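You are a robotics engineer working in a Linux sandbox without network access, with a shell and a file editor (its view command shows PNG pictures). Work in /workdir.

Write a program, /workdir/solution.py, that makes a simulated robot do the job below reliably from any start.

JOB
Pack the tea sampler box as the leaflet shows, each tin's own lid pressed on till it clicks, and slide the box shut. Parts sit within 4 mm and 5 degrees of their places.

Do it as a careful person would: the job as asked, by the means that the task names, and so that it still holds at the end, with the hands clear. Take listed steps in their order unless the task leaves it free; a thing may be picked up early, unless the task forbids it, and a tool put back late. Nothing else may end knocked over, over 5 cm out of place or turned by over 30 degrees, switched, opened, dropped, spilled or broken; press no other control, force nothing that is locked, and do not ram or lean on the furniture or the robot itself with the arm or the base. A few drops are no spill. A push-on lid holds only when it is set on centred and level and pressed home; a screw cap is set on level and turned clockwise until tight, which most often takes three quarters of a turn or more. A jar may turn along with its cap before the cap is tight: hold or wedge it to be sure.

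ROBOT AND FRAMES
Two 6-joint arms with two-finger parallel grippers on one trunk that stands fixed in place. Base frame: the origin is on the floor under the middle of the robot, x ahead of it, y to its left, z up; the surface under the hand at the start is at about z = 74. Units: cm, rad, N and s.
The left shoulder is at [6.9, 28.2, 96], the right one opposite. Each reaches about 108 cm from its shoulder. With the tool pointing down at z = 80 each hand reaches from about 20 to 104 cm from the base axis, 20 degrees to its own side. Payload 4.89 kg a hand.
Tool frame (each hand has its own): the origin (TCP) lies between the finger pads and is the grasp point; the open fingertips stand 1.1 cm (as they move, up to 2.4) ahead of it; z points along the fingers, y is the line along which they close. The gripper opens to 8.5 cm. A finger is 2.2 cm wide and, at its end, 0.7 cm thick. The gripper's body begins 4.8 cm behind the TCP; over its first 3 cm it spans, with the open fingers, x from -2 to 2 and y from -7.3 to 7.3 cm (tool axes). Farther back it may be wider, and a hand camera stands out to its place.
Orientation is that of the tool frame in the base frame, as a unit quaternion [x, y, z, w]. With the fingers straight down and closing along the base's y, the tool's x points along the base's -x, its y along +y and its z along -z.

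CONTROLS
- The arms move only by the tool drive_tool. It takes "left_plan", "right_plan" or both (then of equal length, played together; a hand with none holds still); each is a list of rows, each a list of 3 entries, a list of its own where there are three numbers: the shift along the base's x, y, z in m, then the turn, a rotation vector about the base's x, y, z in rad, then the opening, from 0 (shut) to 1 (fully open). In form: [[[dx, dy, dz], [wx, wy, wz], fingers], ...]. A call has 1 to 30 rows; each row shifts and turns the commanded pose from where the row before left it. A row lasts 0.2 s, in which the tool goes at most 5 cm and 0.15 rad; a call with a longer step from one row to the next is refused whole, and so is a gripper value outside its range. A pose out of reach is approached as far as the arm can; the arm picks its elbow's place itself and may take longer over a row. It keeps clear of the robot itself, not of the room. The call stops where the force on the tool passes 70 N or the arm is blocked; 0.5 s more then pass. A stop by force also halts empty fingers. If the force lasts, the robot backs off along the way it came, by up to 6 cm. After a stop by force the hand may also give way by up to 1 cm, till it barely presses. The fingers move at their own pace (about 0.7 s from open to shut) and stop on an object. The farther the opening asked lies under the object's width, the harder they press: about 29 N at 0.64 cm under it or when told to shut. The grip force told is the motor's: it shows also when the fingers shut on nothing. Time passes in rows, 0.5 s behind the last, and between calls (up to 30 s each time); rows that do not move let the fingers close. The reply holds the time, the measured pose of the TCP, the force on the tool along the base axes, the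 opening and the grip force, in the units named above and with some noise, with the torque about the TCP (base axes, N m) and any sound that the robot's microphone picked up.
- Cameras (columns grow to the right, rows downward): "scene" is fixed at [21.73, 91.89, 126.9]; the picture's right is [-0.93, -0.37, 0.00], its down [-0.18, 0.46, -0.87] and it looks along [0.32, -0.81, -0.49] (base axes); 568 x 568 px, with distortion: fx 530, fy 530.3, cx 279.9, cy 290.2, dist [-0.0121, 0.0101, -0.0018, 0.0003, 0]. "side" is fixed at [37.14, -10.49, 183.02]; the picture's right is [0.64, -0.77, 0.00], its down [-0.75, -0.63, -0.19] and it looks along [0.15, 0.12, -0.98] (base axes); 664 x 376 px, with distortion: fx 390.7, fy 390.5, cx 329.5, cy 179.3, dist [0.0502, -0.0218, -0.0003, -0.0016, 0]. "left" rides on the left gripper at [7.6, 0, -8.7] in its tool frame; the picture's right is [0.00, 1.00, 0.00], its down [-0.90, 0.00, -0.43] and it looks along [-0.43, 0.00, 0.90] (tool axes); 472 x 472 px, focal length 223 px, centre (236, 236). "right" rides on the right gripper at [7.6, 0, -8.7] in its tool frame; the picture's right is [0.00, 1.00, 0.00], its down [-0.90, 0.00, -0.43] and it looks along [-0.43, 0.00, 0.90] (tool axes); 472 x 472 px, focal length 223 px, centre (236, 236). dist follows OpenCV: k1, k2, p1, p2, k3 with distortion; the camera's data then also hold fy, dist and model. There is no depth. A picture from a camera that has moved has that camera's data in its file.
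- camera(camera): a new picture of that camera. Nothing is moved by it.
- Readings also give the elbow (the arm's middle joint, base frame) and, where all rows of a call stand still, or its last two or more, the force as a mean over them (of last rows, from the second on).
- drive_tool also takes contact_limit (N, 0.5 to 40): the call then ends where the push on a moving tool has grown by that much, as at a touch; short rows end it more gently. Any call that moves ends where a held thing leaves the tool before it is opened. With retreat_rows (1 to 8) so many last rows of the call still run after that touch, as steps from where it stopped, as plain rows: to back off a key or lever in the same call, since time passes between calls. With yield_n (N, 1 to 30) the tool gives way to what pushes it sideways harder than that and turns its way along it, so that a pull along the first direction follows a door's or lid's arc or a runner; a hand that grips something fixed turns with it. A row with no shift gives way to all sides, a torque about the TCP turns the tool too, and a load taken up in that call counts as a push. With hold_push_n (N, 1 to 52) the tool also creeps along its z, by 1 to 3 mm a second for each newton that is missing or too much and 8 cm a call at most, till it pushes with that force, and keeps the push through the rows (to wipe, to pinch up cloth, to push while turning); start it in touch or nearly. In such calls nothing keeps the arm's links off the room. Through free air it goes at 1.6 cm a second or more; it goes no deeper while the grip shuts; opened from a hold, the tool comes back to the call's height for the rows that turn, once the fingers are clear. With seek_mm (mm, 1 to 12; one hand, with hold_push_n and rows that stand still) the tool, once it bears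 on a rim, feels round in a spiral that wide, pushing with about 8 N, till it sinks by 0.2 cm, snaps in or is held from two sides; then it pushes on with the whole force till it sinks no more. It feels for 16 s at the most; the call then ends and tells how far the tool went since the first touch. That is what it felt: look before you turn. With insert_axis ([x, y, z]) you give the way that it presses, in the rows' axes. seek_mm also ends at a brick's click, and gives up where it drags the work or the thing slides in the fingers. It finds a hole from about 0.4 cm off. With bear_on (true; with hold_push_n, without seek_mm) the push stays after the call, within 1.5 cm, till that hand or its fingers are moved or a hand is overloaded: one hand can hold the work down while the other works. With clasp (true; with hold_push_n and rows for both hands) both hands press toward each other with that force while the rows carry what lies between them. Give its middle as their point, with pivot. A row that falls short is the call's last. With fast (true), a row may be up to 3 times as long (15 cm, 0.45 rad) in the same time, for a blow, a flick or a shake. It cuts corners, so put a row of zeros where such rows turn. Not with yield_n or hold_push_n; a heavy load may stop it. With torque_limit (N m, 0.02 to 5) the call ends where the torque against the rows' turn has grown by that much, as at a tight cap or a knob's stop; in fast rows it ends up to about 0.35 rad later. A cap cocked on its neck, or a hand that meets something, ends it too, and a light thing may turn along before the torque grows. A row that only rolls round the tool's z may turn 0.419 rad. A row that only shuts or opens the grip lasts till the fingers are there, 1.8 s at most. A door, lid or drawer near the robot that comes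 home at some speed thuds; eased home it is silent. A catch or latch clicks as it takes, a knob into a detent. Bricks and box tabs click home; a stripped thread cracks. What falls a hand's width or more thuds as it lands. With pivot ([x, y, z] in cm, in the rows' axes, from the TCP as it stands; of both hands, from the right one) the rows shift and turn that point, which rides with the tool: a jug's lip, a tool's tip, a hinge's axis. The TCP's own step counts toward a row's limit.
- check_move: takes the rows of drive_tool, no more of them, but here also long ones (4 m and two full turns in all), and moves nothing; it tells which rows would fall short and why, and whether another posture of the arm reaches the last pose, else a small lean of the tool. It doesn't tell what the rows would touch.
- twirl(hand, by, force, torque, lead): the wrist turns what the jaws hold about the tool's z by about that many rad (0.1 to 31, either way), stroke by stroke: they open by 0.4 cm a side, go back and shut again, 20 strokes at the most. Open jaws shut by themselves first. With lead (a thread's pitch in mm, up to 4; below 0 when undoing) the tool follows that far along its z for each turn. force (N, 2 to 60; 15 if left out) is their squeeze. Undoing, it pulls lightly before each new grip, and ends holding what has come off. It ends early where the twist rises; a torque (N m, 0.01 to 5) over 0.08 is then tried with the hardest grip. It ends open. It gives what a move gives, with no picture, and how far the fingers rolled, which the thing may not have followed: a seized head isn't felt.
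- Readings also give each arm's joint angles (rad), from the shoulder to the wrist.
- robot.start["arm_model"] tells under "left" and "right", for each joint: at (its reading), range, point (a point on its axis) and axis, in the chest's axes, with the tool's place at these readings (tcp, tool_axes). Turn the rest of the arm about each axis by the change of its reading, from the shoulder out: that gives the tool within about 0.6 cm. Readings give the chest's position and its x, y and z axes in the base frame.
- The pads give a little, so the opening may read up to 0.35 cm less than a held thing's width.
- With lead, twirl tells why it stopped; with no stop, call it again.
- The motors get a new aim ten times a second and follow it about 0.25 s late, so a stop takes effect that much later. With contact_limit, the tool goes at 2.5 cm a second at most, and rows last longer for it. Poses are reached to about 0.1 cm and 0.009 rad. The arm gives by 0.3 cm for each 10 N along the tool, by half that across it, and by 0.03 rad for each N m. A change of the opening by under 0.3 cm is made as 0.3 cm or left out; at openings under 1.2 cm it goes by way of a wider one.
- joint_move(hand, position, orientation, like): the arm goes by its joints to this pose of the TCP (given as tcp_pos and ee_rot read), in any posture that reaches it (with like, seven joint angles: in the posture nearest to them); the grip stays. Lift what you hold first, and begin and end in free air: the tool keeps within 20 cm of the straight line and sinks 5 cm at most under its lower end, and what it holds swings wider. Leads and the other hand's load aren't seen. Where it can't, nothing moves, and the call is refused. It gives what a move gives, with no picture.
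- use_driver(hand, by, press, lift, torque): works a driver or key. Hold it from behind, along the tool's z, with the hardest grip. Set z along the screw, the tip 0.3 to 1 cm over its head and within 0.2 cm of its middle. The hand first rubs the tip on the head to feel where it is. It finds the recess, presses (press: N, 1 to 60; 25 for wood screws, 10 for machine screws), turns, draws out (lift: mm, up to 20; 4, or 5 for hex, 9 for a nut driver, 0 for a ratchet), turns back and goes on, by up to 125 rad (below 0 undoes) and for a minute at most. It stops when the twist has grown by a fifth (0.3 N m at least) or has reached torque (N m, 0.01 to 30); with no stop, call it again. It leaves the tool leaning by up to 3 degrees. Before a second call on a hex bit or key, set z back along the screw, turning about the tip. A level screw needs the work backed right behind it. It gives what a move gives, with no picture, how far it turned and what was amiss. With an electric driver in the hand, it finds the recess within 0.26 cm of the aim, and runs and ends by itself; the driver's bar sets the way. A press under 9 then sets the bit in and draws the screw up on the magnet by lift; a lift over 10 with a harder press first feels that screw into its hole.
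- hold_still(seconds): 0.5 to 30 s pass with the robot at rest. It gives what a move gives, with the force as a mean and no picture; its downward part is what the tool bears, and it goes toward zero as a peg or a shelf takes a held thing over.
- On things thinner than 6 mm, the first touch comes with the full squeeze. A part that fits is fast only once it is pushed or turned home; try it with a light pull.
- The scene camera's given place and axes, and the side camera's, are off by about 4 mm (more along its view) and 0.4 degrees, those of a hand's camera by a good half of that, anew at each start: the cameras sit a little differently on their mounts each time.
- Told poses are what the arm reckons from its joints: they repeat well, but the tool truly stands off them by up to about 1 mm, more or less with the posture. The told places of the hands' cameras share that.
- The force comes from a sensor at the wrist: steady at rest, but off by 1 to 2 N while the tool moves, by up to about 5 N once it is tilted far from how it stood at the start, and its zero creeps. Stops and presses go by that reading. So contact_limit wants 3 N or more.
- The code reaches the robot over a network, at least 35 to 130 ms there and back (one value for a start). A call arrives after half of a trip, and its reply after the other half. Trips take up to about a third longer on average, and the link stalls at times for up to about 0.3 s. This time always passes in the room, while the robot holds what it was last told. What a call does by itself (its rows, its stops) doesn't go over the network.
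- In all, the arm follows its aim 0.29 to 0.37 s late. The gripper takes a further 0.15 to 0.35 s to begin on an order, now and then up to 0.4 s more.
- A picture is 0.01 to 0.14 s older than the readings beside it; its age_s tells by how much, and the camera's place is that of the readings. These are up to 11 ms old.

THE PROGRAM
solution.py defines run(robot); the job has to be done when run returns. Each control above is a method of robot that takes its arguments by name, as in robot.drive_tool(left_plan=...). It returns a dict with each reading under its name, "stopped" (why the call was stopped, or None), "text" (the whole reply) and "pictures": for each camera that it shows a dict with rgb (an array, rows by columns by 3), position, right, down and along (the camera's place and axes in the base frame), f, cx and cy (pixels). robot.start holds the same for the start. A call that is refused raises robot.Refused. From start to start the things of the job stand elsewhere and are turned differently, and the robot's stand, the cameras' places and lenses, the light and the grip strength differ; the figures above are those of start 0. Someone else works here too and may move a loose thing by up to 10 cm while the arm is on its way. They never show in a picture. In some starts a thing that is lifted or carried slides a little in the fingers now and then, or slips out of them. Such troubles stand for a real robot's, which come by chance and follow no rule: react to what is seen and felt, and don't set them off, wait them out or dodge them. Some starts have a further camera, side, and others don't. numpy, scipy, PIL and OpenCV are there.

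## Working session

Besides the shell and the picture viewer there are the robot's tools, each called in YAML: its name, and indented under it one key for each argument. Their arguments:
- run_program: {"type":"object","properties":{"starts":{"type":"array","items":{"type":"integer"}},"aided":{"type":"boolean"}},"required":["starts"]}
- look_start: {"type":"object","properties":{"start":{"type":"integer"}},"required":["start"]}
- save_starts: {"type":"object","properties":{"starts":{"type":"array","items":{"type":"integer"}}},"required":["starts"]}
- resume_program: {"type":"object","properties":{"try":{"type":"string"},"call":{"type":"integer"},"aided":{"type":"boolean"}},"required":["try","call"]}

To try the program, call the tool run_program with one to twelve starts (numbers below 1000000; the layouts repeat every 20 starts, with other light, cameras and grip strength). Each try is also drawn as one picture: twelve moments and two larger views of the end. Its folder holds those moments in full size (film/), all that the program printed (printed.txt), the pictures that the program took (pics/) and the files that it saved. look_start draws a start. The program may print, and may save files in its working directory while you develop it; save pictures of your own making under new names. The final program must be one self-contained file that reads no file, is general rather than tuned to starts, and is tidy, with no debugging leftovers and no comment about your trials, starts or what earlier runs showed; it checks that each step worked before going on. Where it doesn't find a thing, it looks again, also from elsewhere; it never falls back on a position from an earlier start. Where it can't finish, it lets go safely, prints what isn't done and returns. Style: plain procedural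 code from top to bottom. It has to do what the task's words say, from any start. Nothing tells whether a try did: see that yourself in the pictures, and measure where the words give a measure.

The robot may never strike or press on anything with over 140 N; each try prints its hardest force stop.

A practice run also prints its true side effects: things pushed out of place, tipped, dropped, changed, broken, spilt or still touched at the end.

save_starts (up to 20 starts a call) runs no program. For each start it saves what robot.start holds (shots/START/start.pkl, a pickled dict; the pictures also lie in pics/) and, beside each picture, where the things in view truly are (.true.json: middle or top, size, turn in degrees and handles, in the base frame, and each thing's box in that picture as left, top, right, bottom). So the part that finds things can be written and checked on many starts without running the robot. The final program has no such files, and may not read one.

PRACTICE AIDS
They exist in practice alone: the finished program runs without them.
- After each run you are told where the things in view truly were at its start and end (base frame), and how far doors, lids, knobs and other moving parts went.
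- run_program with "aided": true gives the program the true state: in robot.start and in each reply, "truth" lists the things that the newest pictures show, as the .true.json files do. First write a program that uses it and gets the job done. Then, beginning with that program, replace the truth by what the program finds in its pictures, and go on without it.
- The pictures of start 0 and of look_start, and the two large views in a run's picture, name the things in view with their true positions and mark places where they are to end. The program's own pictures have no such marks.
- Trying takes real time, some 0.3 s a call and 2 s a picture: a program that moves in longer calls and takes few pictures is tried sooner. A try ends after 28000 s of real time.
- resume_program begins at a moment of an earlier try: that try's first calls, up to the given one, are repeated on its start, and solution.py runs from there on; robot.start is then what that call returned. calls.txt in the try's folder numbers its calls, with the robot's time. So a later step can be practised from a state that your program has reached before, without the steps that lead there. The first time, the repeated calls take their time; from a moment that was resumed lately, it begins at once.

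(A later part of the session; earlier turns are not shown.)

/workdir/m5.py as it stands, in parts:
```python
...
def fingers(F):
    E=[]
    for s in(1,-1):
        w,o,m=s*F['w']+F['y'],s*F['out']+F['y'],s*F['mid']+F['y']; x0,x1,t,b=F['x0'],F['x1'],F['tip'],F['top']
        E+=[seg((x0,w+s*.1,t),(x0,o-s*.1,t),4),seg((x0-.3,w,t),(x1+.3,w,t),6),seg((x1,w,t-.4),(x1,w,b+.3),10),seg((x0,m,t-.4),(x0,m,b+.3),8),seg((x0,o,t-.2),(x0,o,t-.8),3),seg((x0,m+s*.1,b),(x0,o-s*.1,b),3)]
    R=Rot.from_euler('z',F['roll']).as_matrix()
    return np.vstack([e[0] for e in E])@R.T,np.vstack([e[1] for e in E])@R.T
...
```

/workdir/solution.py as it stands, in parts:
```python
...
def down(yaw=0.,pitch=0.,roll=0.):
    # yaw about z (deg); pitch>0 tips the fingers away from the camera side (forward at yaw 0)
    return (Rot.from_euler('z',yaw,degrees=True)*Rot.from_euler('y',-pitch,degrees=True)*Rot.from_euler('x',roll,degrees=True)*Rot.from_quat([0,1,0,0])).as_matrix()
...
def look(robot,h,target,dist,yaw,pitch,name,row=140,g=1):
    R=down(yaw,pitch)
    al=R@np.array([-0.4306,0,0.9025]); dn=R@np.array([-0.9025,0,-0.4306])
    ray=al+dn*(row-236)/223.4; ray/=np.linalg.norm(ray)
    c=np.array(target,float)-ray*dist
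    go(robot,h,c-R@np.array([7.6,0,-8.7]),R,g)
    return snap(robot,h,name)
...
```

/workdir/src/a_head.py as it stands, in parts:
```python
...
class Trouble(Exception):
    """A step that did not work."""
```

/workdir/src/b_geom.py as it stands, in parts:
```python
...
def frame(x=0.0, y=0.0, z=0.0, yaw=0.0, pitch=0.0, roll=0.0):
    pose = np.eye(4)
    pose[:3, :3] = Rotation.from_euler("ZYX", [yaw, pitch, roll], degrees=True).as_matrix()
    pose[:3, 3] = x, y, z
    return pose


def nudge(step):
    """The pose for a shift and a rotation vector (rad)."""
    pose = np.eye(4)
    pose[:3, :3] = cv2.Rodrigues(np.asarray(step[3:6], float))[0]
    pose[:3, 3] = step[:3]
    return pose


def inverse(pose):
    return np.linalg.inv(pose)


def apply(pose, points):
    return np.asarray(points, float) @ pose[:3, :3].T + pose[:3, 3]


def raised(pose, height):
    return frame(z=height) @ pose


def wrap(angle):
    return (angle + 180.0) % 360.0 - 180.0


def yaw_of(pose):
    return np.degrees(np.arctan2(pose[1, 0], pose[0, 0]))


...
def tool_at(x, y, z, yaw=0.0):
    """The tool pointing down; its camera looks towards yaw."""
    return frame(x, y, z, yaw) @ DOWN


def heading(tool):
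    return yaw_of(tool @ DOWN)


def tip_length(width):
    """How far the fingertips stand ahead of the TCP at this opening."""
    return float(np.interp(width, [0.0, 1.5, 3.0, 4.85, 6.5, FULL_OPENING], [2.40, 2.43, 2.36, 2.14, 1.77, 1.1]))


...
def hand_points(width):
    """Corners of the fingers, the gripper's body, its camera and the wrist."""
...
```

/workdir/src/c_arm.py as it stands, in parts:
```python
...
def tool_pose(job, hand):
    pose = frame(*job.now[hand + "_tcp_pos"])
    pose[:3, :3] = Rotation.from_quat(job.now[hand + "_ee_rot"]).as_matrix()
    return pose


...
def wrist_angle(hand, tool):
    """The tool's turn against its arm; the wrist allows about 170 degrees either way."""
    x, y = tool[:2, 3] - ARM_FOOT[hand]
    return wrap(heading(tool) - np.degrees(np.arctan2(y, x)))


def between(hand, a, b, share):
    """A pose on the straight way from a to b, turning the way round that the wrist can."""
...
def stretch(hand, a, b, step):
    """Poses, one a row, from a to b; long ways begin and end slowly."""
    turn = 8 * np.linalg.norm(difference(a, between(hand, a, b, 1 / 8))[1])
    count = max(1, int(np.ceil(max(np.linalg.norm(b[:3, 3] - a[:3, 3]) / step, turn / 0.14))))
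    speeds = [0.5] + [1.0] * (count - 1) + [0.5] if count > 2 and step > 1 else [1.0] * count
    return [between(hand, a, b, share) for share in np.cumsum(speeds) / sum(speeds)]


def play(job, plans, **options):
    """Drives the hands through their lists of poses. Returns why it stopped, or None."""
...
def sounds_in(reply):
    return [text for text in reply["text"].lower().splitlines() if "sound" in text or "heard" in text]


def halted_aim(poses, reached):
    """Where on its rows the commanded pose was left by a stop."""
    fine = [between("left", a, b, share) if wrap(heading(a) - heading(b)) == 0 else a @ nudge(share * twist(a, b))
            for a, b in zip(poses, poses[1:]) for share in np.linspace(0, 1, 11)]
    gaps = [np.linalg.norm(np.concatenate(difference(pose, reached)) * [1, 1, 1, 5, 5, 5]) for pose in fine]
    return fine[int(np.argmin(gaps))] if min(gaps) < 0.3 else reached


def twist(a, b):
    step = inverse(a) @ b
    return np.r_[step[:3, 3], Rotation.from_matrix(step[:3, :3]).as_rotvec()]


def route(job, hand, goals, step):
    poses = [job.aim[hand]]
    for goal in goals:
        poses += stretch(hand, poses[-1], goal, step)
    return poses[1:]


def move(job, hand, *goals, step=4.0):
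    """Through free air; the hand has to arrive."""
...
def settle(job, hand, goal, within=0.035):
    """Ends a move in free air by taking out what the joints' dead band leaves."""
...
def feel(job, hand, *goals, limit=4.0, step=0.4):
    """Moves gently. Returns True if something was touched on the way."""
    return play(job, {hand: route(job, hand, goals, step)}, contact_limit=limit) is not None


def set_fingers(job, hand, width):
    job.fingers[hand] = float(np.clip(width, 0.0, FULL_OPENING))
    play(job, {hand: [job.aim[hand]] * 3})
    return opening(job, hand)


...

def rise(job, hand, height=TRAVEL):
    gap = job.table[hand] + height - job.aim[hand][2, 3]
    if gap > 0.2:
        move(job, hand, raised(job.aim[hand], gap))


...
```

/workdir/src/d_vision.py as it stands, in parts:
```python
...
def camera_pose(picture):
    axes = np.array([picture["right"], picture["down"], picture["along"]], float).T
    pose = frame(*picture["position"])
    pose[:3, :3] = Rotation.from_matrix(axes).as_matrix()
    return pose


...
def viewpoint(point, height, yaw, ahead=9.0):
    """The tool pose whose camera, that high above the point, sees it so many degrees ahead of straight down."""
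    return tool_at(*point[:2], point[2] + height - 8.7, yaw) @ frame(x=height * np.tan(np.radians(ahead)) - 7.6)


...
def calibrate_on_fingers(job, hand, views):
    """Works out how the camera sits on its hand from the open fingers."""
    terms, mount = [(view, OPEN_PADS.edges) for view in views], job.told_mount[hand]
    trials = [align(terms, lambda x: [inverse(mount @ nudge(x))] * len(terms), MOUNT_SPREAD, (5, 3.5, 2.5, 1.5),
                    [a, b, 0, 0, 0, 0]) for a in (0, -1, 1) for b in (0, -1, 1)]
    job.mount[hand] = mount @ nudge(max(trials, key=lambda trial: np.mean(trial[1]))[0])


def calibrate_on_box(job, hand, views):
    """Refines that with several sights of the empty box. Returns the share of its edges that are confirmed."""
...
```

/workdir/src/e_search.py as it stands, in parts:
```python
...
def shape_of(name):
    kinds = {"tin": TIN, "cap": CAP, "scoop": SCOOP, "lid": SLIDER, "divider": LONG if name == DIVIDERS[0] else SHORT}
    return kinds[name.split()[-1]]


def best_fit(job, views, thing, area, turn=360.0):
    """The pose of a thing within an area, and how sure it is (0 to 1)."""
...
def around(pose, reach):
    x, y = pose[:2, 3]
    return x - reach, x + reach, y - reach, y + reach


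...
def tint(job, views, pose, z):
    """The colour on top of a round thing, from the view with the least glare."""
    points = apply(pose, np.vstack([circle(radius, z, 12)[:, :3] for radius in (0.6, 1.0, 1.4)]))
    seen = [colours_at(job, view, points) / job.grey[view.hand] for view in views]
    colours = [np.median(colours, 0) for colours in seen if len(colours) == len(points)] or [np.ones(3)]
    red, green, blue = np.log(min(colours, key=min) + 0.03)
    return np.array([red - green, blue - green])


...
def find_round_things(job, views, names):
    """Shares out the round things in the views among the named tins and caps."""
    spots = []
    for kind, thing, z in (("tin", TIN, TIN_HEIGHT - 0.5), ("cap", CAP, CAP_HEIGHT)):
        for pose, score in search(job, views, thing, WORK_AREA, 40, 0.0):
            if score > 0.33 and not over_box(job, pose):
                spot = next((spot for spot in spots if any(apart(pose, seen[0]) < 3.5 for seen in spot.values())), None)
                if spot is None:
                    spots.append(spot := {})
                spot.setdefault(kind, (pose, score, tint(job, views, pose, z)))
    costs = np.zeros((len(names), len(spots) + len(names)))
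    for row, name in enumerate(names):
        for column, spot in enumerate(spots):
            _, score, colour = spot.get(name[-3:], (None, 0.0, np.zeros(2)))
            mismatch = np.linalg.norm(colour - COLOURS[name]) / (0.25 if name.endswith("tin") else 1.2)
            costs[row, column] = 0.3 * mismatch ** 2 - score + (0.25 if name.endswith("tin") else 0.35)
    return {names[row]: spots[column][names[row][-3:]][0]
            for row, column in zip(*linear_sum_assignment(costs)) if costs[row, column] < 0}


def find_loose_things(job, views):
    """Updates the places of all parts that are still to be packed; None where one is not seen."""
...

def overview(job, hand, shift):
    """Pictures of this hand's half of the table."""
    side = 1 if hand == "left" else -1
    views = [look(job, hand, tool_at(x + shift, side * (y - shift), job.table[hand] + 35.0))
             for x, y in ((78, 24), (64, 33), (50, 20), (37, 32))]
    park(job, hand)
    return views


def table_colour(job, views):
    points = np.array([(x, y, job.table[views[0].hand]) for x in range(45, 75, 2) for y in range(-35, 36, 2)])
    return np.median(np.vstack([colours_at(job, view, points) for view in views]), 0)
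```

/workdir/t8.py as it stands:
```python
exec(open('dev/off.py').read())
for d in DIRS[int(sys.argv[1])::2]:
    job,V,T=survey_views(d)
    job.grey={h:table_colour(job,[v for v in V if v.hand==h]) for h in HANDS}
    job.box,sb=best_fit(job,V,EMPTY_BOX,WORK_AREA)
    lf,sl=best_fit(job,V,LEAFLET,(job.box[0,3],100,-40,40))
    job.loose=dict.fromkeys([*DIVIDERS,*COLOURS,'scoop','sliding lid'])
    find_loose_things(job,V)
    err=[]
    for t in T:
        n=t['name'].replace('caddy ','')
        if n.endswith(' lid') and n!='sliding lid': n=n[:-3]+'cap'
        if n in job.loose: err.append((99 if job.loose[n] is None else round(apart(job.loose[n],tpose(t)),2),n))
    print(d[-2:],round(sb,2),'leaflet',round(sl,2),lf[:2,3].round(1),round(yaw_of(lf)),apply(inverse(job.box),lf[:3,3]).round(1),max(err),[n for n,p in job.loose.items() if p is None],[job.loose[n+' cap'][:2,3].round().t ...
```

View /workdir/v/a.png

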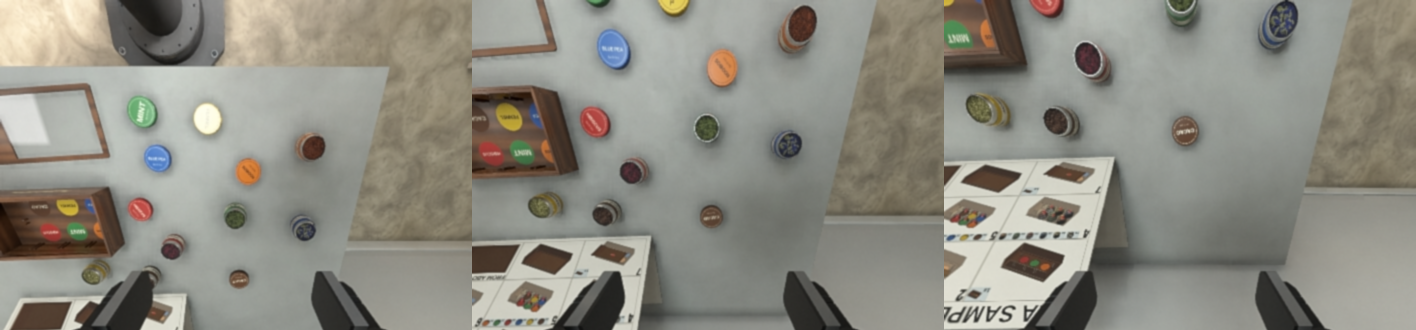

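```bash
cd /workdir && python3 - <<'EOF'
p='/workdir/src/e_search.py'; s=open(p).read()
s=s.replace('''    """The colour on top of a round thing, from the view with the least glare."""''','''    """The colour on top of a round thing in the view with the least glare, and the share of it that glare leaves."""''')
s=s.replace('''    red, green, blue = np.log(min(colours, key=min) + 0.03)
    return np.array([red - green, blue - green])
''','''    colour = min(colours, key=min) + 0.03
    return np.log(colour[[0, 2]] / colour[1]), min(1.0, (0.62 / colour.min()) ** 2)


def mismatch(name, colour, strength):
    """How far a colour is from that of the named tin or cap; another one's is about 1 away."""
    return np.linalg.norm(colour - strength * np.array(COLOURS[name])) / (0.25 if name.endswith("tin") else 0.9)
''')
s=s.replace('''(pose, score, tint(job, views, pose, z)))''','''(pose, score, *tint(job, views, pose, z)))''')
s=s.replace('''            _, score, colour = spot.get(name[-3:], (None, 0.0, np.zeros(2)))
            mismatch = np.linalg.norm(colour - COLOURS[name]) / (0.25 if name.endswith("tin") else 1.2)
            costs[row, column] = 0.3 * mismatch ** 2 - score + (0.25 if name.endswith("tin") else 0.35)
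''','''            if name[-3:] in spot:
                _, score, colour, strength = spot[name[-3:]]
                least = 0.25 if name.endswith("tin") else 0.42
                costs[row, column] = min(0.0, least - score + 0.4 * mismatch(name, colour, strength) ** 2)
''')
s+='''def survey(job):
    """Finds the box, the leaflet and all parts still to be packed, looking again from elsewhere while one is missing."""
    views = []
    for shift in (0.0, -6.0, 5.0):
        for hand in HANDS:
            job.fingers[hand] = FULL_OPENING
            own = overview(job, hand, shift)
            if hand not in job.grey:
                calibrate_on_fingers(job, hand, own)
                job.grey[hand] = table_colour(job, own)
            views += own
        if not find_box(job, views, WORK_AREA):
            continue
        leaflet, sure = best_fit(job, views, LEAFLET, (job.box[0, 3], WORK_AREA[1], -45, 45))
        job.leaflet = leaflet if sure > 0.5 else job.leaflet
        find_loose_things(job, views)
        if all(pose is not None for pose in job.loose.values()):
            return
    missing = ["box"] if job.box is None else [name for name, pose in job.loose.items() if pose is None]
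    raise Trouble("cannot find: " + ", ".join(missing))


'''
s=s.replace('''def overview(''','''def find_box(job, views, area):
    """Once parts hide the marks on its floor, the box's ends are told apart by how it stood before."""
    pose, sure = best_fit(job, views, EMPTY_BOX if job.box is None else FILLED_BOX, area)
    if sure > 0.5:
        turned = job.box is not None and abs(wrap(yaw_of(pose) - yaw_of(job.box))) > 90
        job.box = pose @ frame(yaw=180.0 * turned)
    return sure > 0.5


def overview(''')
open(p,'w').write(s)

p='/workdir/src/c_arm.py'; s=open(p).read()
s=s.replace('''    fine = [between("left", a, b, share) if wrap(heading(a) - heading(b)) == 0 else a @ nudge(share * twist(a, b))
            for a, b in zip(poses, poses[1:]) for share in np.linspace(0, 1, 11)]
''','''    fine = [a @ nudge(share * twist(a, b)) for a, b in zip(poses, poses[1:]) for share in np.linspace(0, 1, 21)]
''')
i=s.index('def rise(')
s=s[:i]+'''def gap(points, pose, thing):
    """The least distance from the points to a thing; below zero if one is inside it."""
    points = apply(inverse(pose), points)[:, None]
    outside = np.maximum(thing.blocks[None, :, 0::2] - points, points - thing.blocks[None, :, 1::2])
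    return (np.linalg.norm(np.maximum(outside, 0), axis=2) + np.minimum(outside.max(2), 0)).min()


def travel(job, hand, goal, load=np.zeros((0, 3)), step=4.0):
    """Up, across above the things on the table and clear of the leaflet, and down. Load: points of what is held."""
    points = np.vstack([hand_points(job.fingers[hand]), load])
    for height in job.table[hand] + TRAVEL + np.arange(0, 20, 3):
        start, end = (raised(pose, max(0.0, height - pose[2, 3])) for pose in (job.aim[hand], goal))
        swept = np.vstack([apply(between(hand, start, end, share), points) for share in np.linspace(0, 1, 15)])
        if job.leaflet is None or gap(swept, job.leaflet, LEAFLET) > 2.5:
            break
    move(job, hand, start, end, goal, step=step)


def park(job, hand):
    side = 1 if hand == "left" else -1
    travel(job, hand, tool_at(36.0, side * 48.0, job.table[hand] + 32.0))


'''
s=s.replace('''    for goal in goals:
        poses += stretch(hand, poses[-1], goal, step)
    return poses[1:]''','''    for goal in goals:
        if not np.allclose(goal, poses[-1]):
            poses += stretch(hand, poses[-1], goal, step)
    return poses[1:] or poses''')
open(p,'w').write(s)
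EOF
cat > src/f_steps.py <<'EOF'
# ---------------------------------------------------------------- picking and carrying

def awkwardness(job, hand, tool, width, ignore=None):
    """Grows as the hand comes near to things and the wrist near to its limit."""
    things = [(pose, shape_of(name)) for name, pose in job.loose.items() if name != ignore and pose is not None]
    things += [(pose, thing) for pose, thing in ((job.box, FILLED_BOX), (job.leaflet, LEAFLET)) if pose is not None]
    points = apply(tool, hand_points(width))
    crowding = sum(max(0.0, 1.5 - gap(points, pose, thing)) ** 2 for pose, thing in things)
    return crowding + max(0.0, abs(wrist_angle(hand, tool)) - 135) / 10 + abs(wrist_angle(hand, tool)) / 3000


def choose_grip(job, hand, name, part):
    """The easiest of the ways to hold a part, judged where it stands and where it goes."""
    def cost(choice):
        hold, spin, seat = choice
        return pick[hold, spin] + place[hold, seat]

    holds, spins, seats = range(len(part.holds)), part.spins, range(len(part.seats))
    pick = {(h, s): awkwardness(job, hand, job.loose[name] @ frame(yaw=s) @ part.holds[h], part.wide, name)
            for h in holds for s in spins}
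    place = {(h, s): awkwardness(job, hand, job.box @ part.seats[s] @ part.holds[h], part.width, name)
             for h in holds for s in seats}
    hold, spin, seat = min(((h, s, t) for h in holds for s in spins for t in seats), key=cost)
    job.loose[name] = job.loose[name] @ frame(yaw=spin)
    return part.holds[hold], part.seats[seat]


def spot(job, hand, name):
    """Takes a picture and finds a loose part close to where it was seen last. Returns None if it is not there."""
    view, thing, pose = take(job, hand), shape_of(name), job.loose[name]
    pose = frame(z=job.table[hand] + FLOOR * (name in DIVIDERS) - pose[2, 3]) @ pose
    spread = [0.5, 0.5, 0, 0, 0, 0.05 * (name not in COLOURS)]
    trials = [fit(job, [view], thing, pose @ frame(x, y), spread, (5, 3, 1.5))
              for x, y in ((0, 0), (0.4, 0), (-0.4, 0), (0, 0.4), (0, -0.4))]
    pose, support = max(trials, key=lambda trial: trial[1])
    return pose if support > 0.6 else None


def fetch(job, hand, name, part):
    """Picks a part up. Returns its pose in the tool's frame and the seat that goes with this grip."""
    for _ in range(4):
        hold, seat = choose_grip(job, hand, name, part)
        job.fingers[hand] = part.wide
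        travel(job, hand, raised(job.loose[name] @ hold, 6.0))
        pose = spot(job, hand, name)
        if pose is not None:
            settle(job, hand, raised(pose @ hold, 2.0))
            if not feel(job, hand, pose @ hold, limit=5.0):
                held = inverse(tool_pose(job, hand)) @ pose
                if abs(set_fingers(job, hand, part.width - 0.7) - part.width + 0.1) < 0.3:
                    del job.loose[name]
                    held[1, 3] = inverse(hold)[1, 3]
                    return held, seat
            set_fingers(job, hand, part.wide)
        move(job, hand, raised(job.aim[hand], 8.0))
        survey(job)
    raise Trouble(f"cannot pick up the {name}")


def refind_box(job, hand, view, covers=()):
    pose, support = fit(job, [view], FILLED_BOX, job.box, [0.5, 0.5, 0, 0, 0, 0.03], (6, 4, 2.5, 1.5), covers)
    if support < 0.6:
        raise Trouble("the box is not where it was")
    job.box = pose


def present(job, hand, name, held, seat, height):
    """Carries the held part to above its seat and measures both. Returns the part's pose in the tool's frame."""
    thing = shape_of(name)
    travel(job, hand, raised(job.box @ seat @ inverse(held), height), apply(held, thing.edges[:, :3]), step=3.0)
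    play(job, {hand: [job.aim[hand]]})
    view = take(job, hand)
    refind_box(job, hand, view, [(view.tool @ held, thing.blocks)])
    pose, support = fit(job, [view], thing, view.tool @ held, [0.3, 0.05, 0.1, 0.002, 0.02, 0.002])
    return held


# ---------------------------------------------------------------- the steps

def part_of(holds, seats, spins, width, wide):
    """Holds are tool poses in the part's frame, seats its poses in the box, spins the turns that leave it alike."""
    return SimpleNamespace(holds=holds, seats=seats, spins=spins, width=width, wide=wide)


def calibrate(job, hand):
    centre = apply(job.box, (0, 0, 3.0))
    views = [look(job, hand, viewpoint(centre, height, yaw)) for height, yaw in ((36, 0), (24, 80), (24, -80), (22, 0))]
    if not find_box(job, views[:1], around(job.box, 12)) or calibrate_on_box(job, hand, views) < 0.7:
        raise Trouble("cannot measure the box")


def fit_long_divider(job):
    hand, name = "right", DIVIDERS[0]
    z = DIVIDER_HEIGHT - 1.5 + tip_length(0.4)
    part = part_of([tool_at(0, 0, z, yaw) for yaw in (0, 180)], [frame(LONG_SEAT, 0, FLOOR)], [0], 0.4, 2.2)
    held, seat = fetch(job, hand, name, part)
    feel(job, hand, raised(job.aim[hand], 2.0), limit=8.0)
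    held = present(job, hand, name, held, seat, 8.0)
    goal = job.box @ seat @ inverse(held)
    settle(job, hand, job.box @ frame(0.25, 0, 6.0) @ seat @ inverse(held))
    feel(job, hand, job.box @ frame(0.25, 0, 3.4) @ seat @ inverse(held))
    settle(job, hand, raised(goal, 3.3))
    feel(job, hand, raised(goal, -0.3), limit=6.0, step=0.3)
    let_go(job, hand, 1.6)


def let_go(job, hand, width):
    set_fingers(job, hand, width)
    move(job, hand, raised(job.aim[hand], 7.0), step=1.5)


def fit_short_divider(job, name, x):
    hand = "right"
    z = DIVIDER_HEIGHT - 1.5 + tip_length(0.4)
    part = part_of([tool_at(-1.7, 0, z, 0)], [frame(x, 0, FLOOR, yaw) for yaw in (90, -90)], [0, 180], 0.4, 2.2)
    held, seat = fetch(job, hand, name, part)
    feel(job, hand, raised(job.aim[hand], 2.0), limit=8.0)
    held = present(job, hand, name, held, seat, 8.0)
    goal, askew = (job.box @ seat @ frame(yaw=yaw) @ inverse(held) for yaw in (0, 18))
    settle(job, hand, raised(askew, 6.0))
    feel(job, hand, raised(askew, 4.0))
    feel(job, hand, raised(goal, 4.0))
    settle(job, hand, raised(goal, 3.9))
    feel(job, hand, raised(goal, -0.3), limit=6.0, step=0.3)
    let_go(job, hand, 1.6)


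EOF
cat > src/g_run.py <<'EOF'
def begin(robot):
    job = SimpleNamespace(robot=robot, now=robot.start, sounds=[], box=None, leaflet=None, grey={},
                          table=dict.fromkeys(HANDS, 74.0), fingers=dict.fromkeys(HANDS, FULL_OPENING),
                          loose=dict.fromkeys([*DIVIDERS, *COLOURS, "scoop", "sliding lid"]))
    job.aim = {hand: tool_pose(job, hand) for hand in HANDS}
    job.told_mount = {hand: inverse(job.aim[hand]) @ camera_pose(robot.start["pictures"][hand]) for hand in HANDS}
    job.mount = dict(job.told_mount)
    return job


def run(robot):
    job = begin(robot)
    survey(job)
    for hand in HANDS:
        calibrate(job, hand)
        if hand == "left":
            park(job, hand)
    fit_long_divider(job)
    for name, x in zip(DIVIDERS[1:], SHORT_SEATS):
        fit_short_divider(job, name, x)
    look(job, "right", viewpoint(apply(job.box, (0, 0, 3.0)), 22, 0))
EOF
cat > dev/trace.py <<'EOF'


# ================= development tracing (not part of the final program)
import pickle, sys, time, base64, zlib, traceback
np.set_printoptions(precision=2, suppress=True, linewidth=200)
DEV = SimpleNamespace(calls=0, job=None, n=0, last=None, fits=[])
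class Counting:
    def __init__(s, r): s.r = r; s.start = r.start; s.Refused = r.Refused
    def __getattr__(s, k):
        f = getattr(s.r, k)
        def g(**kw):
            DEV.calls += 1
            out = f(**kw)
            if k != 'camera':
                h = 'left' if 'left_plan' in kw or kw.get('hand') == 'left' else 'right'
                opts = {a: b for a, b in kw.items() if not a.endswith('_plan')}
                snd = {a: b for a, b in out.items() if 'sound' in a.lower() or 'hear' in a.lower()}
                if opts or out['stopped'] or snd or sounds_in(out):
                    j = DEV.job; p = np.array(out[h + '_tcp_pos'])
                    q = apply(inverse(j.box), p) if j and j.box is not None else p
                    print(f"  #{DEV.calls} {h[0]} {opts} box{q} F{np.array(out[h + '_ft_force'])} w{out[h + '_gripper_width']} {(out['stopped'] or '')[:150]} {snd or sounds_in(out) or ''}")
            return out
        return g
_begin = begin
def begin(robot):
    DEV.job = _begin(Counting(robot)); return DEV.job
_take = take
def take(job, hand):
    v = _take(job, hand); v.call = DEV.calls; return v
_fit = fit
def _name(th):
    return next((k for k, v in globals().items() if v is th), 'other')
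def fit(job, views, thing, pose, spread, *a, **k):
    p, s = _fit(job, views, thing, pose, spread, *a, **k)
    if len(views) == 1:
        d = twist(pose, p); d[3:] *= 57.3
        v = views[0]; DEV.fits.append((v.call, v.hand, _name(thing), pose, p, s, v.width, job.mount[v.hand], job.told_mount[v.hand]))
        if sys._getframe(1).f_code.co_name != '<listcomp>':
            print(f"  #{v.call} fit {_name(thing)} {s:.2f} {d}")
    return p, s
def _state(job): return {k: v for k, v in vars(job).items() if k not in ('robot', 'now')}
def _traced(name):
    f = globals()[name]
    def g(job, *a, **k):
        words = [x for x in a if isinstance(x, (str, int, float))]
        if name in STEPS_SAVED: pickle.dump(_state(job), open(f'state_{DEV.calls}.pkl', 'wb'))
        out = f(job, *a, **k) if name not in STEPS_SAVED else (print(f"#{DEV.calls} t={job.now['clock']:.0f} {name} {words}"), f(job, *a, **k))[1]
        if name == 'spot':
            L = [x for x in DEV.fits if x[0] == DEV.calls]
            print(f"  #{DEV.calls} spot {words} {max([x[5] for x in L] or [0]):.2f}", None if out is None else twist(job.loose[a[1]], out) * [1, 1, 1, 57, 57, 57])
        if name == 'set_fingers': print(f"  #{DEV.calls} fingers {a[1]:.2f} -> {out} grip {job.now[a[0] + '_grip_force']}")
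        if name == 'survey': print('  box', job.box[:3, 3], round(yaw_of(job.box), 1), {k: (v[:2, 3].round(0).tolist()) for k, v in job.loose.items()})
        return out
    globals()[name] = g
STEPS_SAVED = [k for k in list(globals()) if k.startswith(('fit_', 'pack_', 'slide_', 'shut_')) or k in ('survey', 'calibrate', 'check_all')]
for _k in STEPS_SAVED + ['spot', 'set_fingers']: _traced(_k)
_run = run
def run(robot):
    try:
        (resumed if 'resumed' in globals() else _run)(robot)
    except Exception:
        print(traceback.format_exc()[-900:])
    pickle.dump(DEV.fits, open('fits.pkl', 'wb'))
    print('calls', DEV.calls, 'clock', DEV.job.now['clock'])
def restore(robot, blob, calls):
    job = SimpleNamespace(robot=Counting(robot), now=robot.start, **pickle.loads(zlib.decompress(base64.b64decode(blob))))
    DEV.job = job; DEV.calls = calls; return job
EOF
cat > build.sh <<'EOF'
#!/bin/bash
# build.sh [dev [state.pkl 'python lines']]
cd /workdir; cat src/*.py > solution.py
if [ "$1" = dev ]; then cat dev/trace.py >> solution.py; fi
if [ -n "$2" ]; then python3 - "$2" "$3" >> solution.py <<'PY'
import sys,base64,zlib,re,textwrap
b=base64.b64encode(zlib.compress(open(sys.argv[1],'rb').read())).decode()
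print(f"def resumed(robot):\n    job = restore(robot, '{b}', {re.findall(r'state_([0-9]+)',sys.argv[1])[0]})\n"+textwrap.indent(sys.argv[2],'    '))
PY
fi
python3 -m py_compile solution.py
EOF
chmod +x build.sh; ./build.sh dev; (python3 t8.py 0 > v/o0.txt 2>&1 & python3 t8.py 1 > v/o1.txt 2>&1; wait; sort v/o0.txt v/o1.txt | sed 's/leaflet.*float64//')
```

```text
20 0.73 (0.36), 'rooibos cap') [] [[49.0, 30.0], [68.0, 50.0], [50.0, 40.0]]
21 0.59 (0.57), 'mint cap') [] [[55.0, 10.0], [55.0, 37.0], [66.0, 16.0]]
22 0.63 (0.42), 'mint tin') [] [[50.0, 38.0], [54.0, 14.0], [53.0, 47.0]]
23 0.76 (0.41), 'cacao tin') [] [[44.0, 12.0], [37.0, 22.0], [71.0, 28.0]]
24 0.69 (0.42), 'mint tin') [] [[58.0, 20.0], [46.0, 38.0], [76.0, 20.0]]
25 0.77 (0.36), 'hibiscus tin') [] [[54.0, 36.0], [76.0, 16.0], [78.0, 8.0]]
26 0.61 (0.41), 'mint cap') [] [[58.0, 21.0], [68.0, 22.0], [82.0, 24.0]]
27 0.77 (0.41), 'rooibos cap') [] [[30.0, 46.0], [38.0, 46.0], [38.0, 38.0]]
28 0.64 (0.3), 'cacao tin') [] [[38.0, 14.0], [48.0, 28.0], [54.0, 8.0]]
29 0.74 (0.36), 'rooibos tin') [] [[78.0, 30.0], [83.0, 50.0], [69.0, 34.0]]
30 0.73 (0.32), 'fennel tin') [] [[41.0, 53.0], [52.0, 46.0], [63.0, 33.0]]
31 0.73 (0.28), 'hibiscus cap') [] [[46.0, 8.0], [53.0, 16.0], [70.0, 18.0]]
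32 0.7 (0.42), 'fennel tin') [] [[67.0, 40.0], [38.0, 29.0], [88.0, 12.0]]
33 0.71 (0.36), 'rooibos cap') [] [[85.0, 21.0], [78.0, 26.0], [62.0, 30.0]]
34 0.65 (0.32), 'cacao tin') [] [[80.0, 24.0], [71.0, 22.0], [58.0, 26.0]]
35 0.76 (0.36), 'hibiscus cap') [] [[66.0, 40.0], [46.0, 38.0], [56.0, 40.0]]
36 0.76 (0.36), 'rooibos cap') [] [[68.0, 50.0], [40.0, 53.0], [56.0, 24.0]]
37 0.71 (0.28), 'rooibos tin') [] [[68.0, 29.0], [38.0, 46.0], [30.0, 28.0]]
38 0.72 (0.3), 'mint tin') [] [[43.0, 8.0], [40.0, 40.0], [45.0, 32.0]]
39 0.78 (0.3), 'rooibos tin') [] [[74.0, 46.0], [42.0, 34.0], [50.0, 41.0]]
```

run_program:
  starts: [0]

```text
start 0: the program ran to its end; ended at 209 s after 142 calls; force stops 0; side effects: none; picture: runs/009_start0/film.png
truly, at the start (base frame, cm): sampler box middle [62.8, 6.7, 77.1], turned -89.0 degrees; long divider middle [57.3, -24.5, 76.4], turned -92.0 degrees; short divider middle [45.3, -23.9, 76.4], turned -92.0 degrees; short divider middle [49.3, -24.1, 76.4], turned -92.0 degrees; short divider middle [53.3, -24.2, 76.4], turned -92.0 degrees; rooibos tin middle [66.4, 31.2, 75.9], turned -167.0 degrees; mint tin middle [58.8, 24.6, 75.9], turned 95.0 degrees; hibiscus tin middle [76.0, 7.2, 75.9], turned 117.0 degrees; blue pea tin middle [73.5, 23.3, 75.9], turned -38.0 degrees; fennel tin middle [58.8, 33.3, 75.9], turned -58.0 degrees; cacao tin middle [81.4, 33.3, 75.9], turned -127.0 degrees; caddy scoop middle [69.8, -12.2, 74.9], turned 135.0 degrees; sliding lid middle [44.1, 8.8, 74.9], turned -90.0 degrees; rooibos lid middle [76.7, 43.8, 74.6], turned 2.0 degrees; mint lid middle [41.2, 31.0, 74.6], turned 12.0 degrees; hibiscus lid middle [46.0, 50.3, 74.6], turned 15.0 degrees
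truly, at the end (base frame, cm): sampler box middle [62.8, 6.7, 77.1], turned -89.0 degrees; long divider middle [62.8, 8.4, 76.4], turned -89.0 degrees; short divider middle [62.9, 0.4, 76.4], turned -179.0 degrees; short divider middle [62.8, 6.2, 76.4], turned -179.0 degrees; short divider middle [62.7, 12.0, 76.4], turned -179.0 degrees; rooibos tin middle [66.4, 31.2, 75.9], turned -167.0 degrees; mint tin middle [58.8, 24.6, 75.9], turned 95.0 degrees; hibiscus tin middle [76.0, 7.2, 75.9], turned 117.0 degrees; blue pea tin middle [73.5, 23.3, 75.9], turned -38.0 degrees; fennel tin middle [58.8, 33.3, 75.9], turned -58.0 degrees; cacao tin middle [81.4, 33.3, 75.9], turned -127.0 degrees; caddy scoop middle [69.8, -12.2, 74.9], turned 135.0 degrees; sliding lid middle [44.1, 8.8, 74.9], turned -90.0 degrees; rooibos lid middle [76.7, 43.8, 74.6], turned 2.0 degrees; mint lid middle [41.2, 31.0, 74.6], turned 12.0 degrees; hibiscus lid middle [46.0, 50.3, 74.6], turned 15.0 degrees
anged by as much as was asked; the commanded pose now lies on the row's line, as far along as  
  #93 fingers 1.60 -> 1.6 grip 0.0
#94 t=139 fit_short_divider ['second short divider', 0.5]
  #96 fit SHORT 1.00 [-0.07  0.04  0.    0.    0.    0.04]
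  #96 fit SHORT 0.85 [0.35 0.04 0.   0.   0.   0.01]
  #96 fit SHORT 1.00 [0.33 0.04 0.   0.   0.   0.07]
  #96 fit SHORT 0.60 [0.01 0.06 0.   0.   0.   0.09]
  #96 fit SHORT 0.65 [0.   0.03 0.   0.   0.   0.08]
  #96 spot ['right', 'second short divider'] 1.00 [-0.07  0.04  0.02  0.    0.    0.04]
  #98 r {'contact_limit': 5.0} box[ 32.22 -14.09   5.08] F[ 0.9 -0.4 -0.5] w2.2  
  #99 fingers -0.30 -> 0.4 grip 24.9
  #100 r {'contact_limit': 8.0} box[ 32.21 -14.12   7.1 ] F[ 1.  -0.5 -1.3] w0.4  
  #103 fit FILLED_BOX 0.91 [-0.04  0.    0.    0.    0.    0.04]
  #103 fit SHORT 1.00 [-0.01  0.01  0.02 -0.    0.69 -0.01]
  #109 r {'contact_limit': 4.0} box[ 1.04 -1.69  9.1 ] F[ 0.8 -0.8 -0.4] w0.4  
  #110 r {'contact_limit': 4.0} box[ 0.5  -1.74  9.11] F[ 0.7 -0.4 -0.3] w0.4  
  #116 r {'contact_limit': 6.0} box[ 0.53 -1.67  5.1 ] F[ 1.  -0.5  0.1] w0.4 stopped in row 15 (right hand): the force on the tool changed by as much as was asked; the commanded pose now lies on the row's line, as far along as  
  #117 fingers 1.60 -> 1.6 grip 0.0
#118 t=174 fit_short_divider ['third short divider', 6.3]
  #120 fit SHORT 1.00 [-0.06  0.05  0.    0.    0.    0.02]
  #120 fit SHORT 0.87 [0.36 0.05 0.   0.   0.   0.08]
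  #120 fit SHORT 1.00 [0.34 0.05 0.   0.   0.   0.06]
  #120 fit SHORT 0.60 [0.02 0.07 0.   0.   0.   0.02]
  #120 fit SHORT 0.71 [0.01 0.03 0.   0.   0.   0.13]
  #120 spot ['right', 'third short divider'] 1.00 [-0.06  0.05  0.02  0.    0.    0.02]
  #123 r {'contact_limit': 5.0} box[ 32.   -18.1    5.17] F[ 0.7 -0.5 -0.6] w2.2  
  #124 fingers -0.30 -> 0.4 grip 25.4
  #125 r {'contact_limit': 8.0} box[ 31.99 -18.12   7.16] F[ 1.  -0.6 -1.2] w0.4  
  #128 fit FILLED_BOX 0.83 [ 0.03  0.01  0.    0.    0.   -0.03]
  #128 fit SHORT 1.00 [-0.03 -0.01  0.02 -0.01  0.75  0.01]
  #130 r {'contact_limit': 4.0} box[ 6.83 -1.54  9.22] F[ 0.7 -0.4 -0.7] w0.4  
  #131 r {'contact_limit': 4.0} box[ 6.32 -1.62  9.22] F[ 0.7 -1.  -0.5] w0.4  
  #137 r {'contact_limit': 6.0} box[ 6.34 -1.7   5.18] F[ 0.9 -0.6  0.7] w0.4 stopped in row 14 (right hand): the force on the tool changed by as much as was asked; the commanded pose now lies on the row's line, as far along as  
  #138 fingers 1.60 -> 1.6 grip 0.1
calls 142 clock 209.0
```

```bash
cd /workdir && cut -c1-130 runs/009_start0/printed.txt | head -70; cat runs/009_start0/calls.txt | sed -n '40,60p' | cut -c1-200
```

```text
#0 t=0 survey []
  box [62.79  6.61 74.  ] -89.2 {'long divider': [57.0, -24.0], 'first short divider': [53.0, -24.0], 'second short divider': [49.
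#26 t=27 calibrate ['left']
  #29 fit FILLED_BOX 0.95 [0.02 0.   0.   0.   0.   0.01]
  #29 fit FILLED_BOX 0.93 [-0.18  0.01  0.    0.    0.   -1.57]
  #29 fit FILLED_BOX 0.58 [ 0.1   0.09  0.    0.    0.   -1.68]
#39 t=55 calibrate ['right']
  #42 fit FILLED_BOX 0.91 [-0.11  0.05  0.    0.    0.    0.19]
  #42 fit FILLED_BOX 0.90 [-0.04 -0.04  0.    0.    0.   -1.39]
  #42 fit FILLED_BOX 0.52 [-0.    0.08  0.    0.    0.    1.66]
#51 t=74 fit_long_divider []
  #53 fit LONG 0.95 [ 0.12 -0.02  0.    0.    0.   -0.1 ]
  #53 fit LONG 0.95 [-0.28 -0.02  0.    0.    0.   -0.1 ]
  #53 fit LONG 0.84 [ 0.01 -0.02  0.    0.    0.   -0.07]
  #53 fit LONG 0.49 [ 0.12  0.01  0.    0.    0.   -0.21]
  #53 fit LONG 0.41 [ 0.11 -0.04  0.    0.    0.   -0.  ]
  #53 spot ['right', 'long divider'] 0.95 [ 0.12 -0.02  0.02  0.    0.   -0.1 ]
  #59 r {'contact_limit': 5.0} box[31.   -5.91  5.1 ] F[ 0.5 -0.1 -0.3] w2.25  
  #60 fingers -0.30 -> 0.4 grip 24.6
  #61 r {'contact_limit': 8.0} box[31.02 -5.89  7.11] F[ 0.6 -0.2 -0.7] w0.4  
  #64 fit FILLED_BOX 0.99 [-0.   -0.04  0.    0.    0.   -0.  ]
  #64 fit LONG 1.00 [ 0.03  0.01 -0.01  0.01 -0.48  0.06]
  #70 r {'contact_limit': 4.0} box[-1.54  0.01  8.57] F[ 0.9 -0.4 -0.6] w0.4  
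  #72 r {'contact_limit': 6.0} box[-1.76  0.05  5.1 ] F[ 0.9 -0.1  0. ] w0.4 stopped in row 12 (right hand): the force on the tool
  #73 fingers 1.60 -> 1.6 grip 0.0
#74 t=107 fit_short_divider ['first short divider', -5.3]
  #76 fit SHORT 1.00 [-0.06  0.05  0.    0.    0.    0.11]
  #76 fit SHORT 0.85 [0.37 0.06 0.   0.   0.   0.16]
  #76 fit SHORT 1.00 [0.34 0.06 0.   0.   0.   0.15]
  #76 fit SHORT 0.58 [ 0.26  0.07  0.    0.    0.   -0.11]
  #76 fit SHORT 0.69 [0.01 0.04 0.   0.   0.   0.17]
  #76 spot ['right', 'first short divider'] 1.00 [-0.06  0.05  0.02  0.    0.    0.11]
  #78 r {'contact_limit': 5.0} box[ 32.43 -10.09   5.11] F[ 0.7 -0.5  0. ] w2.2  
  #79 fingers -0.30 -> 0.4 grip 24.9
  #80 r {'contact_limit': 8.0} box[ 32.41 -10.1    7.11] F[ 0.5 -0.3 -0.7] w0.4  
  #83 fit FILLED_BOX 0.95 [ 0.01  0.08  0.    0.    0.   -0.07]
  #83 fit SHORT 1.00 [-0.03  0.02  0.03 -0.    0.83 -0.01]
  #89 r {'contact_limit': 4.0} box[-4.83 -1.6   9.16] F[ 0.6 -0.7 -0.6] w0.4  
  #90 r {'contact_limit': 4.0} box[-5.33 -1.72  9.13] F[ 0.8 -0.8 -0.6] w0.4  
  #92 r {'contact_limit': 6.0} box[-5.35 -1.7   5.1 ] F[ 0.4 -0.5  0.6] w0.4 stopped in row 15 (right hand): the force on the tool
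  #93 fingers 1.60 -> 1.6 grip 0.0
#94 t=139 fit_short_divider ['second short divider', 0.5]
  #96 fit SHORT 1.00 [-0.07  0.04  0.    0.    0.    0.04]
  #96 fit SHORT 0.85 [0.35 0.04 0.   0.   0.   0.01]
  #96 fit SHORT 1.00 [0.33 0.04 0.   0.   0.   0.07]
  #96 fit SHORT 0.60 [0.01 0.06 0.   0.   0.   0.09]
  #96 fit SHORT 0.65 [0.   0.03 0.   0.   0.   0.08]
  #96 spot ['right', 'second short divider'] 1.00 [-0.07  0.04  0.02  0.    0.    0.04]
  #98 r {'contact_limit': 5.0} box[ 32.22 -14.09   5.08] F[ 0.9 -0.4 -0.5] w2.2  
  #99 fingers -0.30 -> 0.4 grip 24.9
  #100 r {'contact_limit': 8.0} box[ 32.21 -14.12   7.1 ] F[ 1.  -0.5 -1.3] w0.4  
  #103 fit FILLED_BOX 0.91 [-0.04  0.    0.    0.    0.    0.04]
  #103 fit SHORT 1.00 [-0.01  0.01  0.02 -0.    0.69 -0.01]
  #109 r {'contact_limit': 4.0} box[ 1.04 -1.69  9.1 ] F[ 0.8 -0.8 -0.4] w0.4  
  #110 r {'contact_limit': 4.0} box[ 0.5  -1.74  9.11] F[ 0.7 -0.4 -0.3] w0.4  
  #116 r {'contact_limit': 6.0} box[ 0.53 -1.67  5.1 ] F[ 1.  -0.5  0.1] w0.4 stopped in row 15 (right hand): the force on the too
  #117 fingers 1.60 -> 1.6 grip 0.0
#118 t=174 fit_short_divider ['third short divider', 6.3]
  #120 fit SHORT 1.00 [-0.06  0.05  0.    0.    0.    0.02]
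  #120 fit SHORT 0.87 [0.36 0.05 0.   0.   0.   0.08]
  #120 fit SHORT 1.00 [0.34 0.05 0.   0.   0.   0.06]
  #120 fit SHORT 0.60 [0.02 0.07 0.   0.   0.   0.02]
  #120 fit SHORT 0.71 [0.01 0.03 0.   0.   0.   0.13]
  #120 spot ['right', 'third short divider'] 1.00 [-0.06  0.05  0.02  0.    0.    0.02]
  #123 r {'contact_limit': 5.0} box[ 32.   -18.1    5.17] F[ 0.7 -0.5 -0.6] w2.2  
  #124 fingers -0.30 -> 0.4 grip 25.4
  #125 r {'contact_limit': 8.0} box[ 31.99 -18.12   7.16] F[ 1.  -0.6 -1.2] w0.4  
  #128 fit FILLED_BOX 0.83 [ 0.03  0.01  0.    0.    0.   -0.03]
  #128 fit SHORT 1.00 [-0.03 -0.01  0.02 -0.01  0.75  0.01]
  #130 r {'contact_limit': 4.0} box[ 6.83 -1.54  9.22] F[ 0.7 -0.4 -0.7] w0.4  
40 59.4 s drive_tool
41 60.3 s drive_tool
42 60.4 s camera
43 63.3 s drive_tool
44 64.2 s drive_tool
45 64.2 s camera
46 69.1 s drive_tool
47 70.0 s drive_tool
48 70.1 s camera
49 73.0 s drive_tool
50 73.8 s drive_tool
51 73.9 s camera
52 77.5 s drive_tool
53 77.5 s camera
54 78.6 s drive_tool
55 79.5 s drive_tool
56 80.4 s drive_tool
57 81.3 s drive_tool
58 82.2 s drive_tool
59 84.1 s drive_tool
60 86.0 s drive_tool
```

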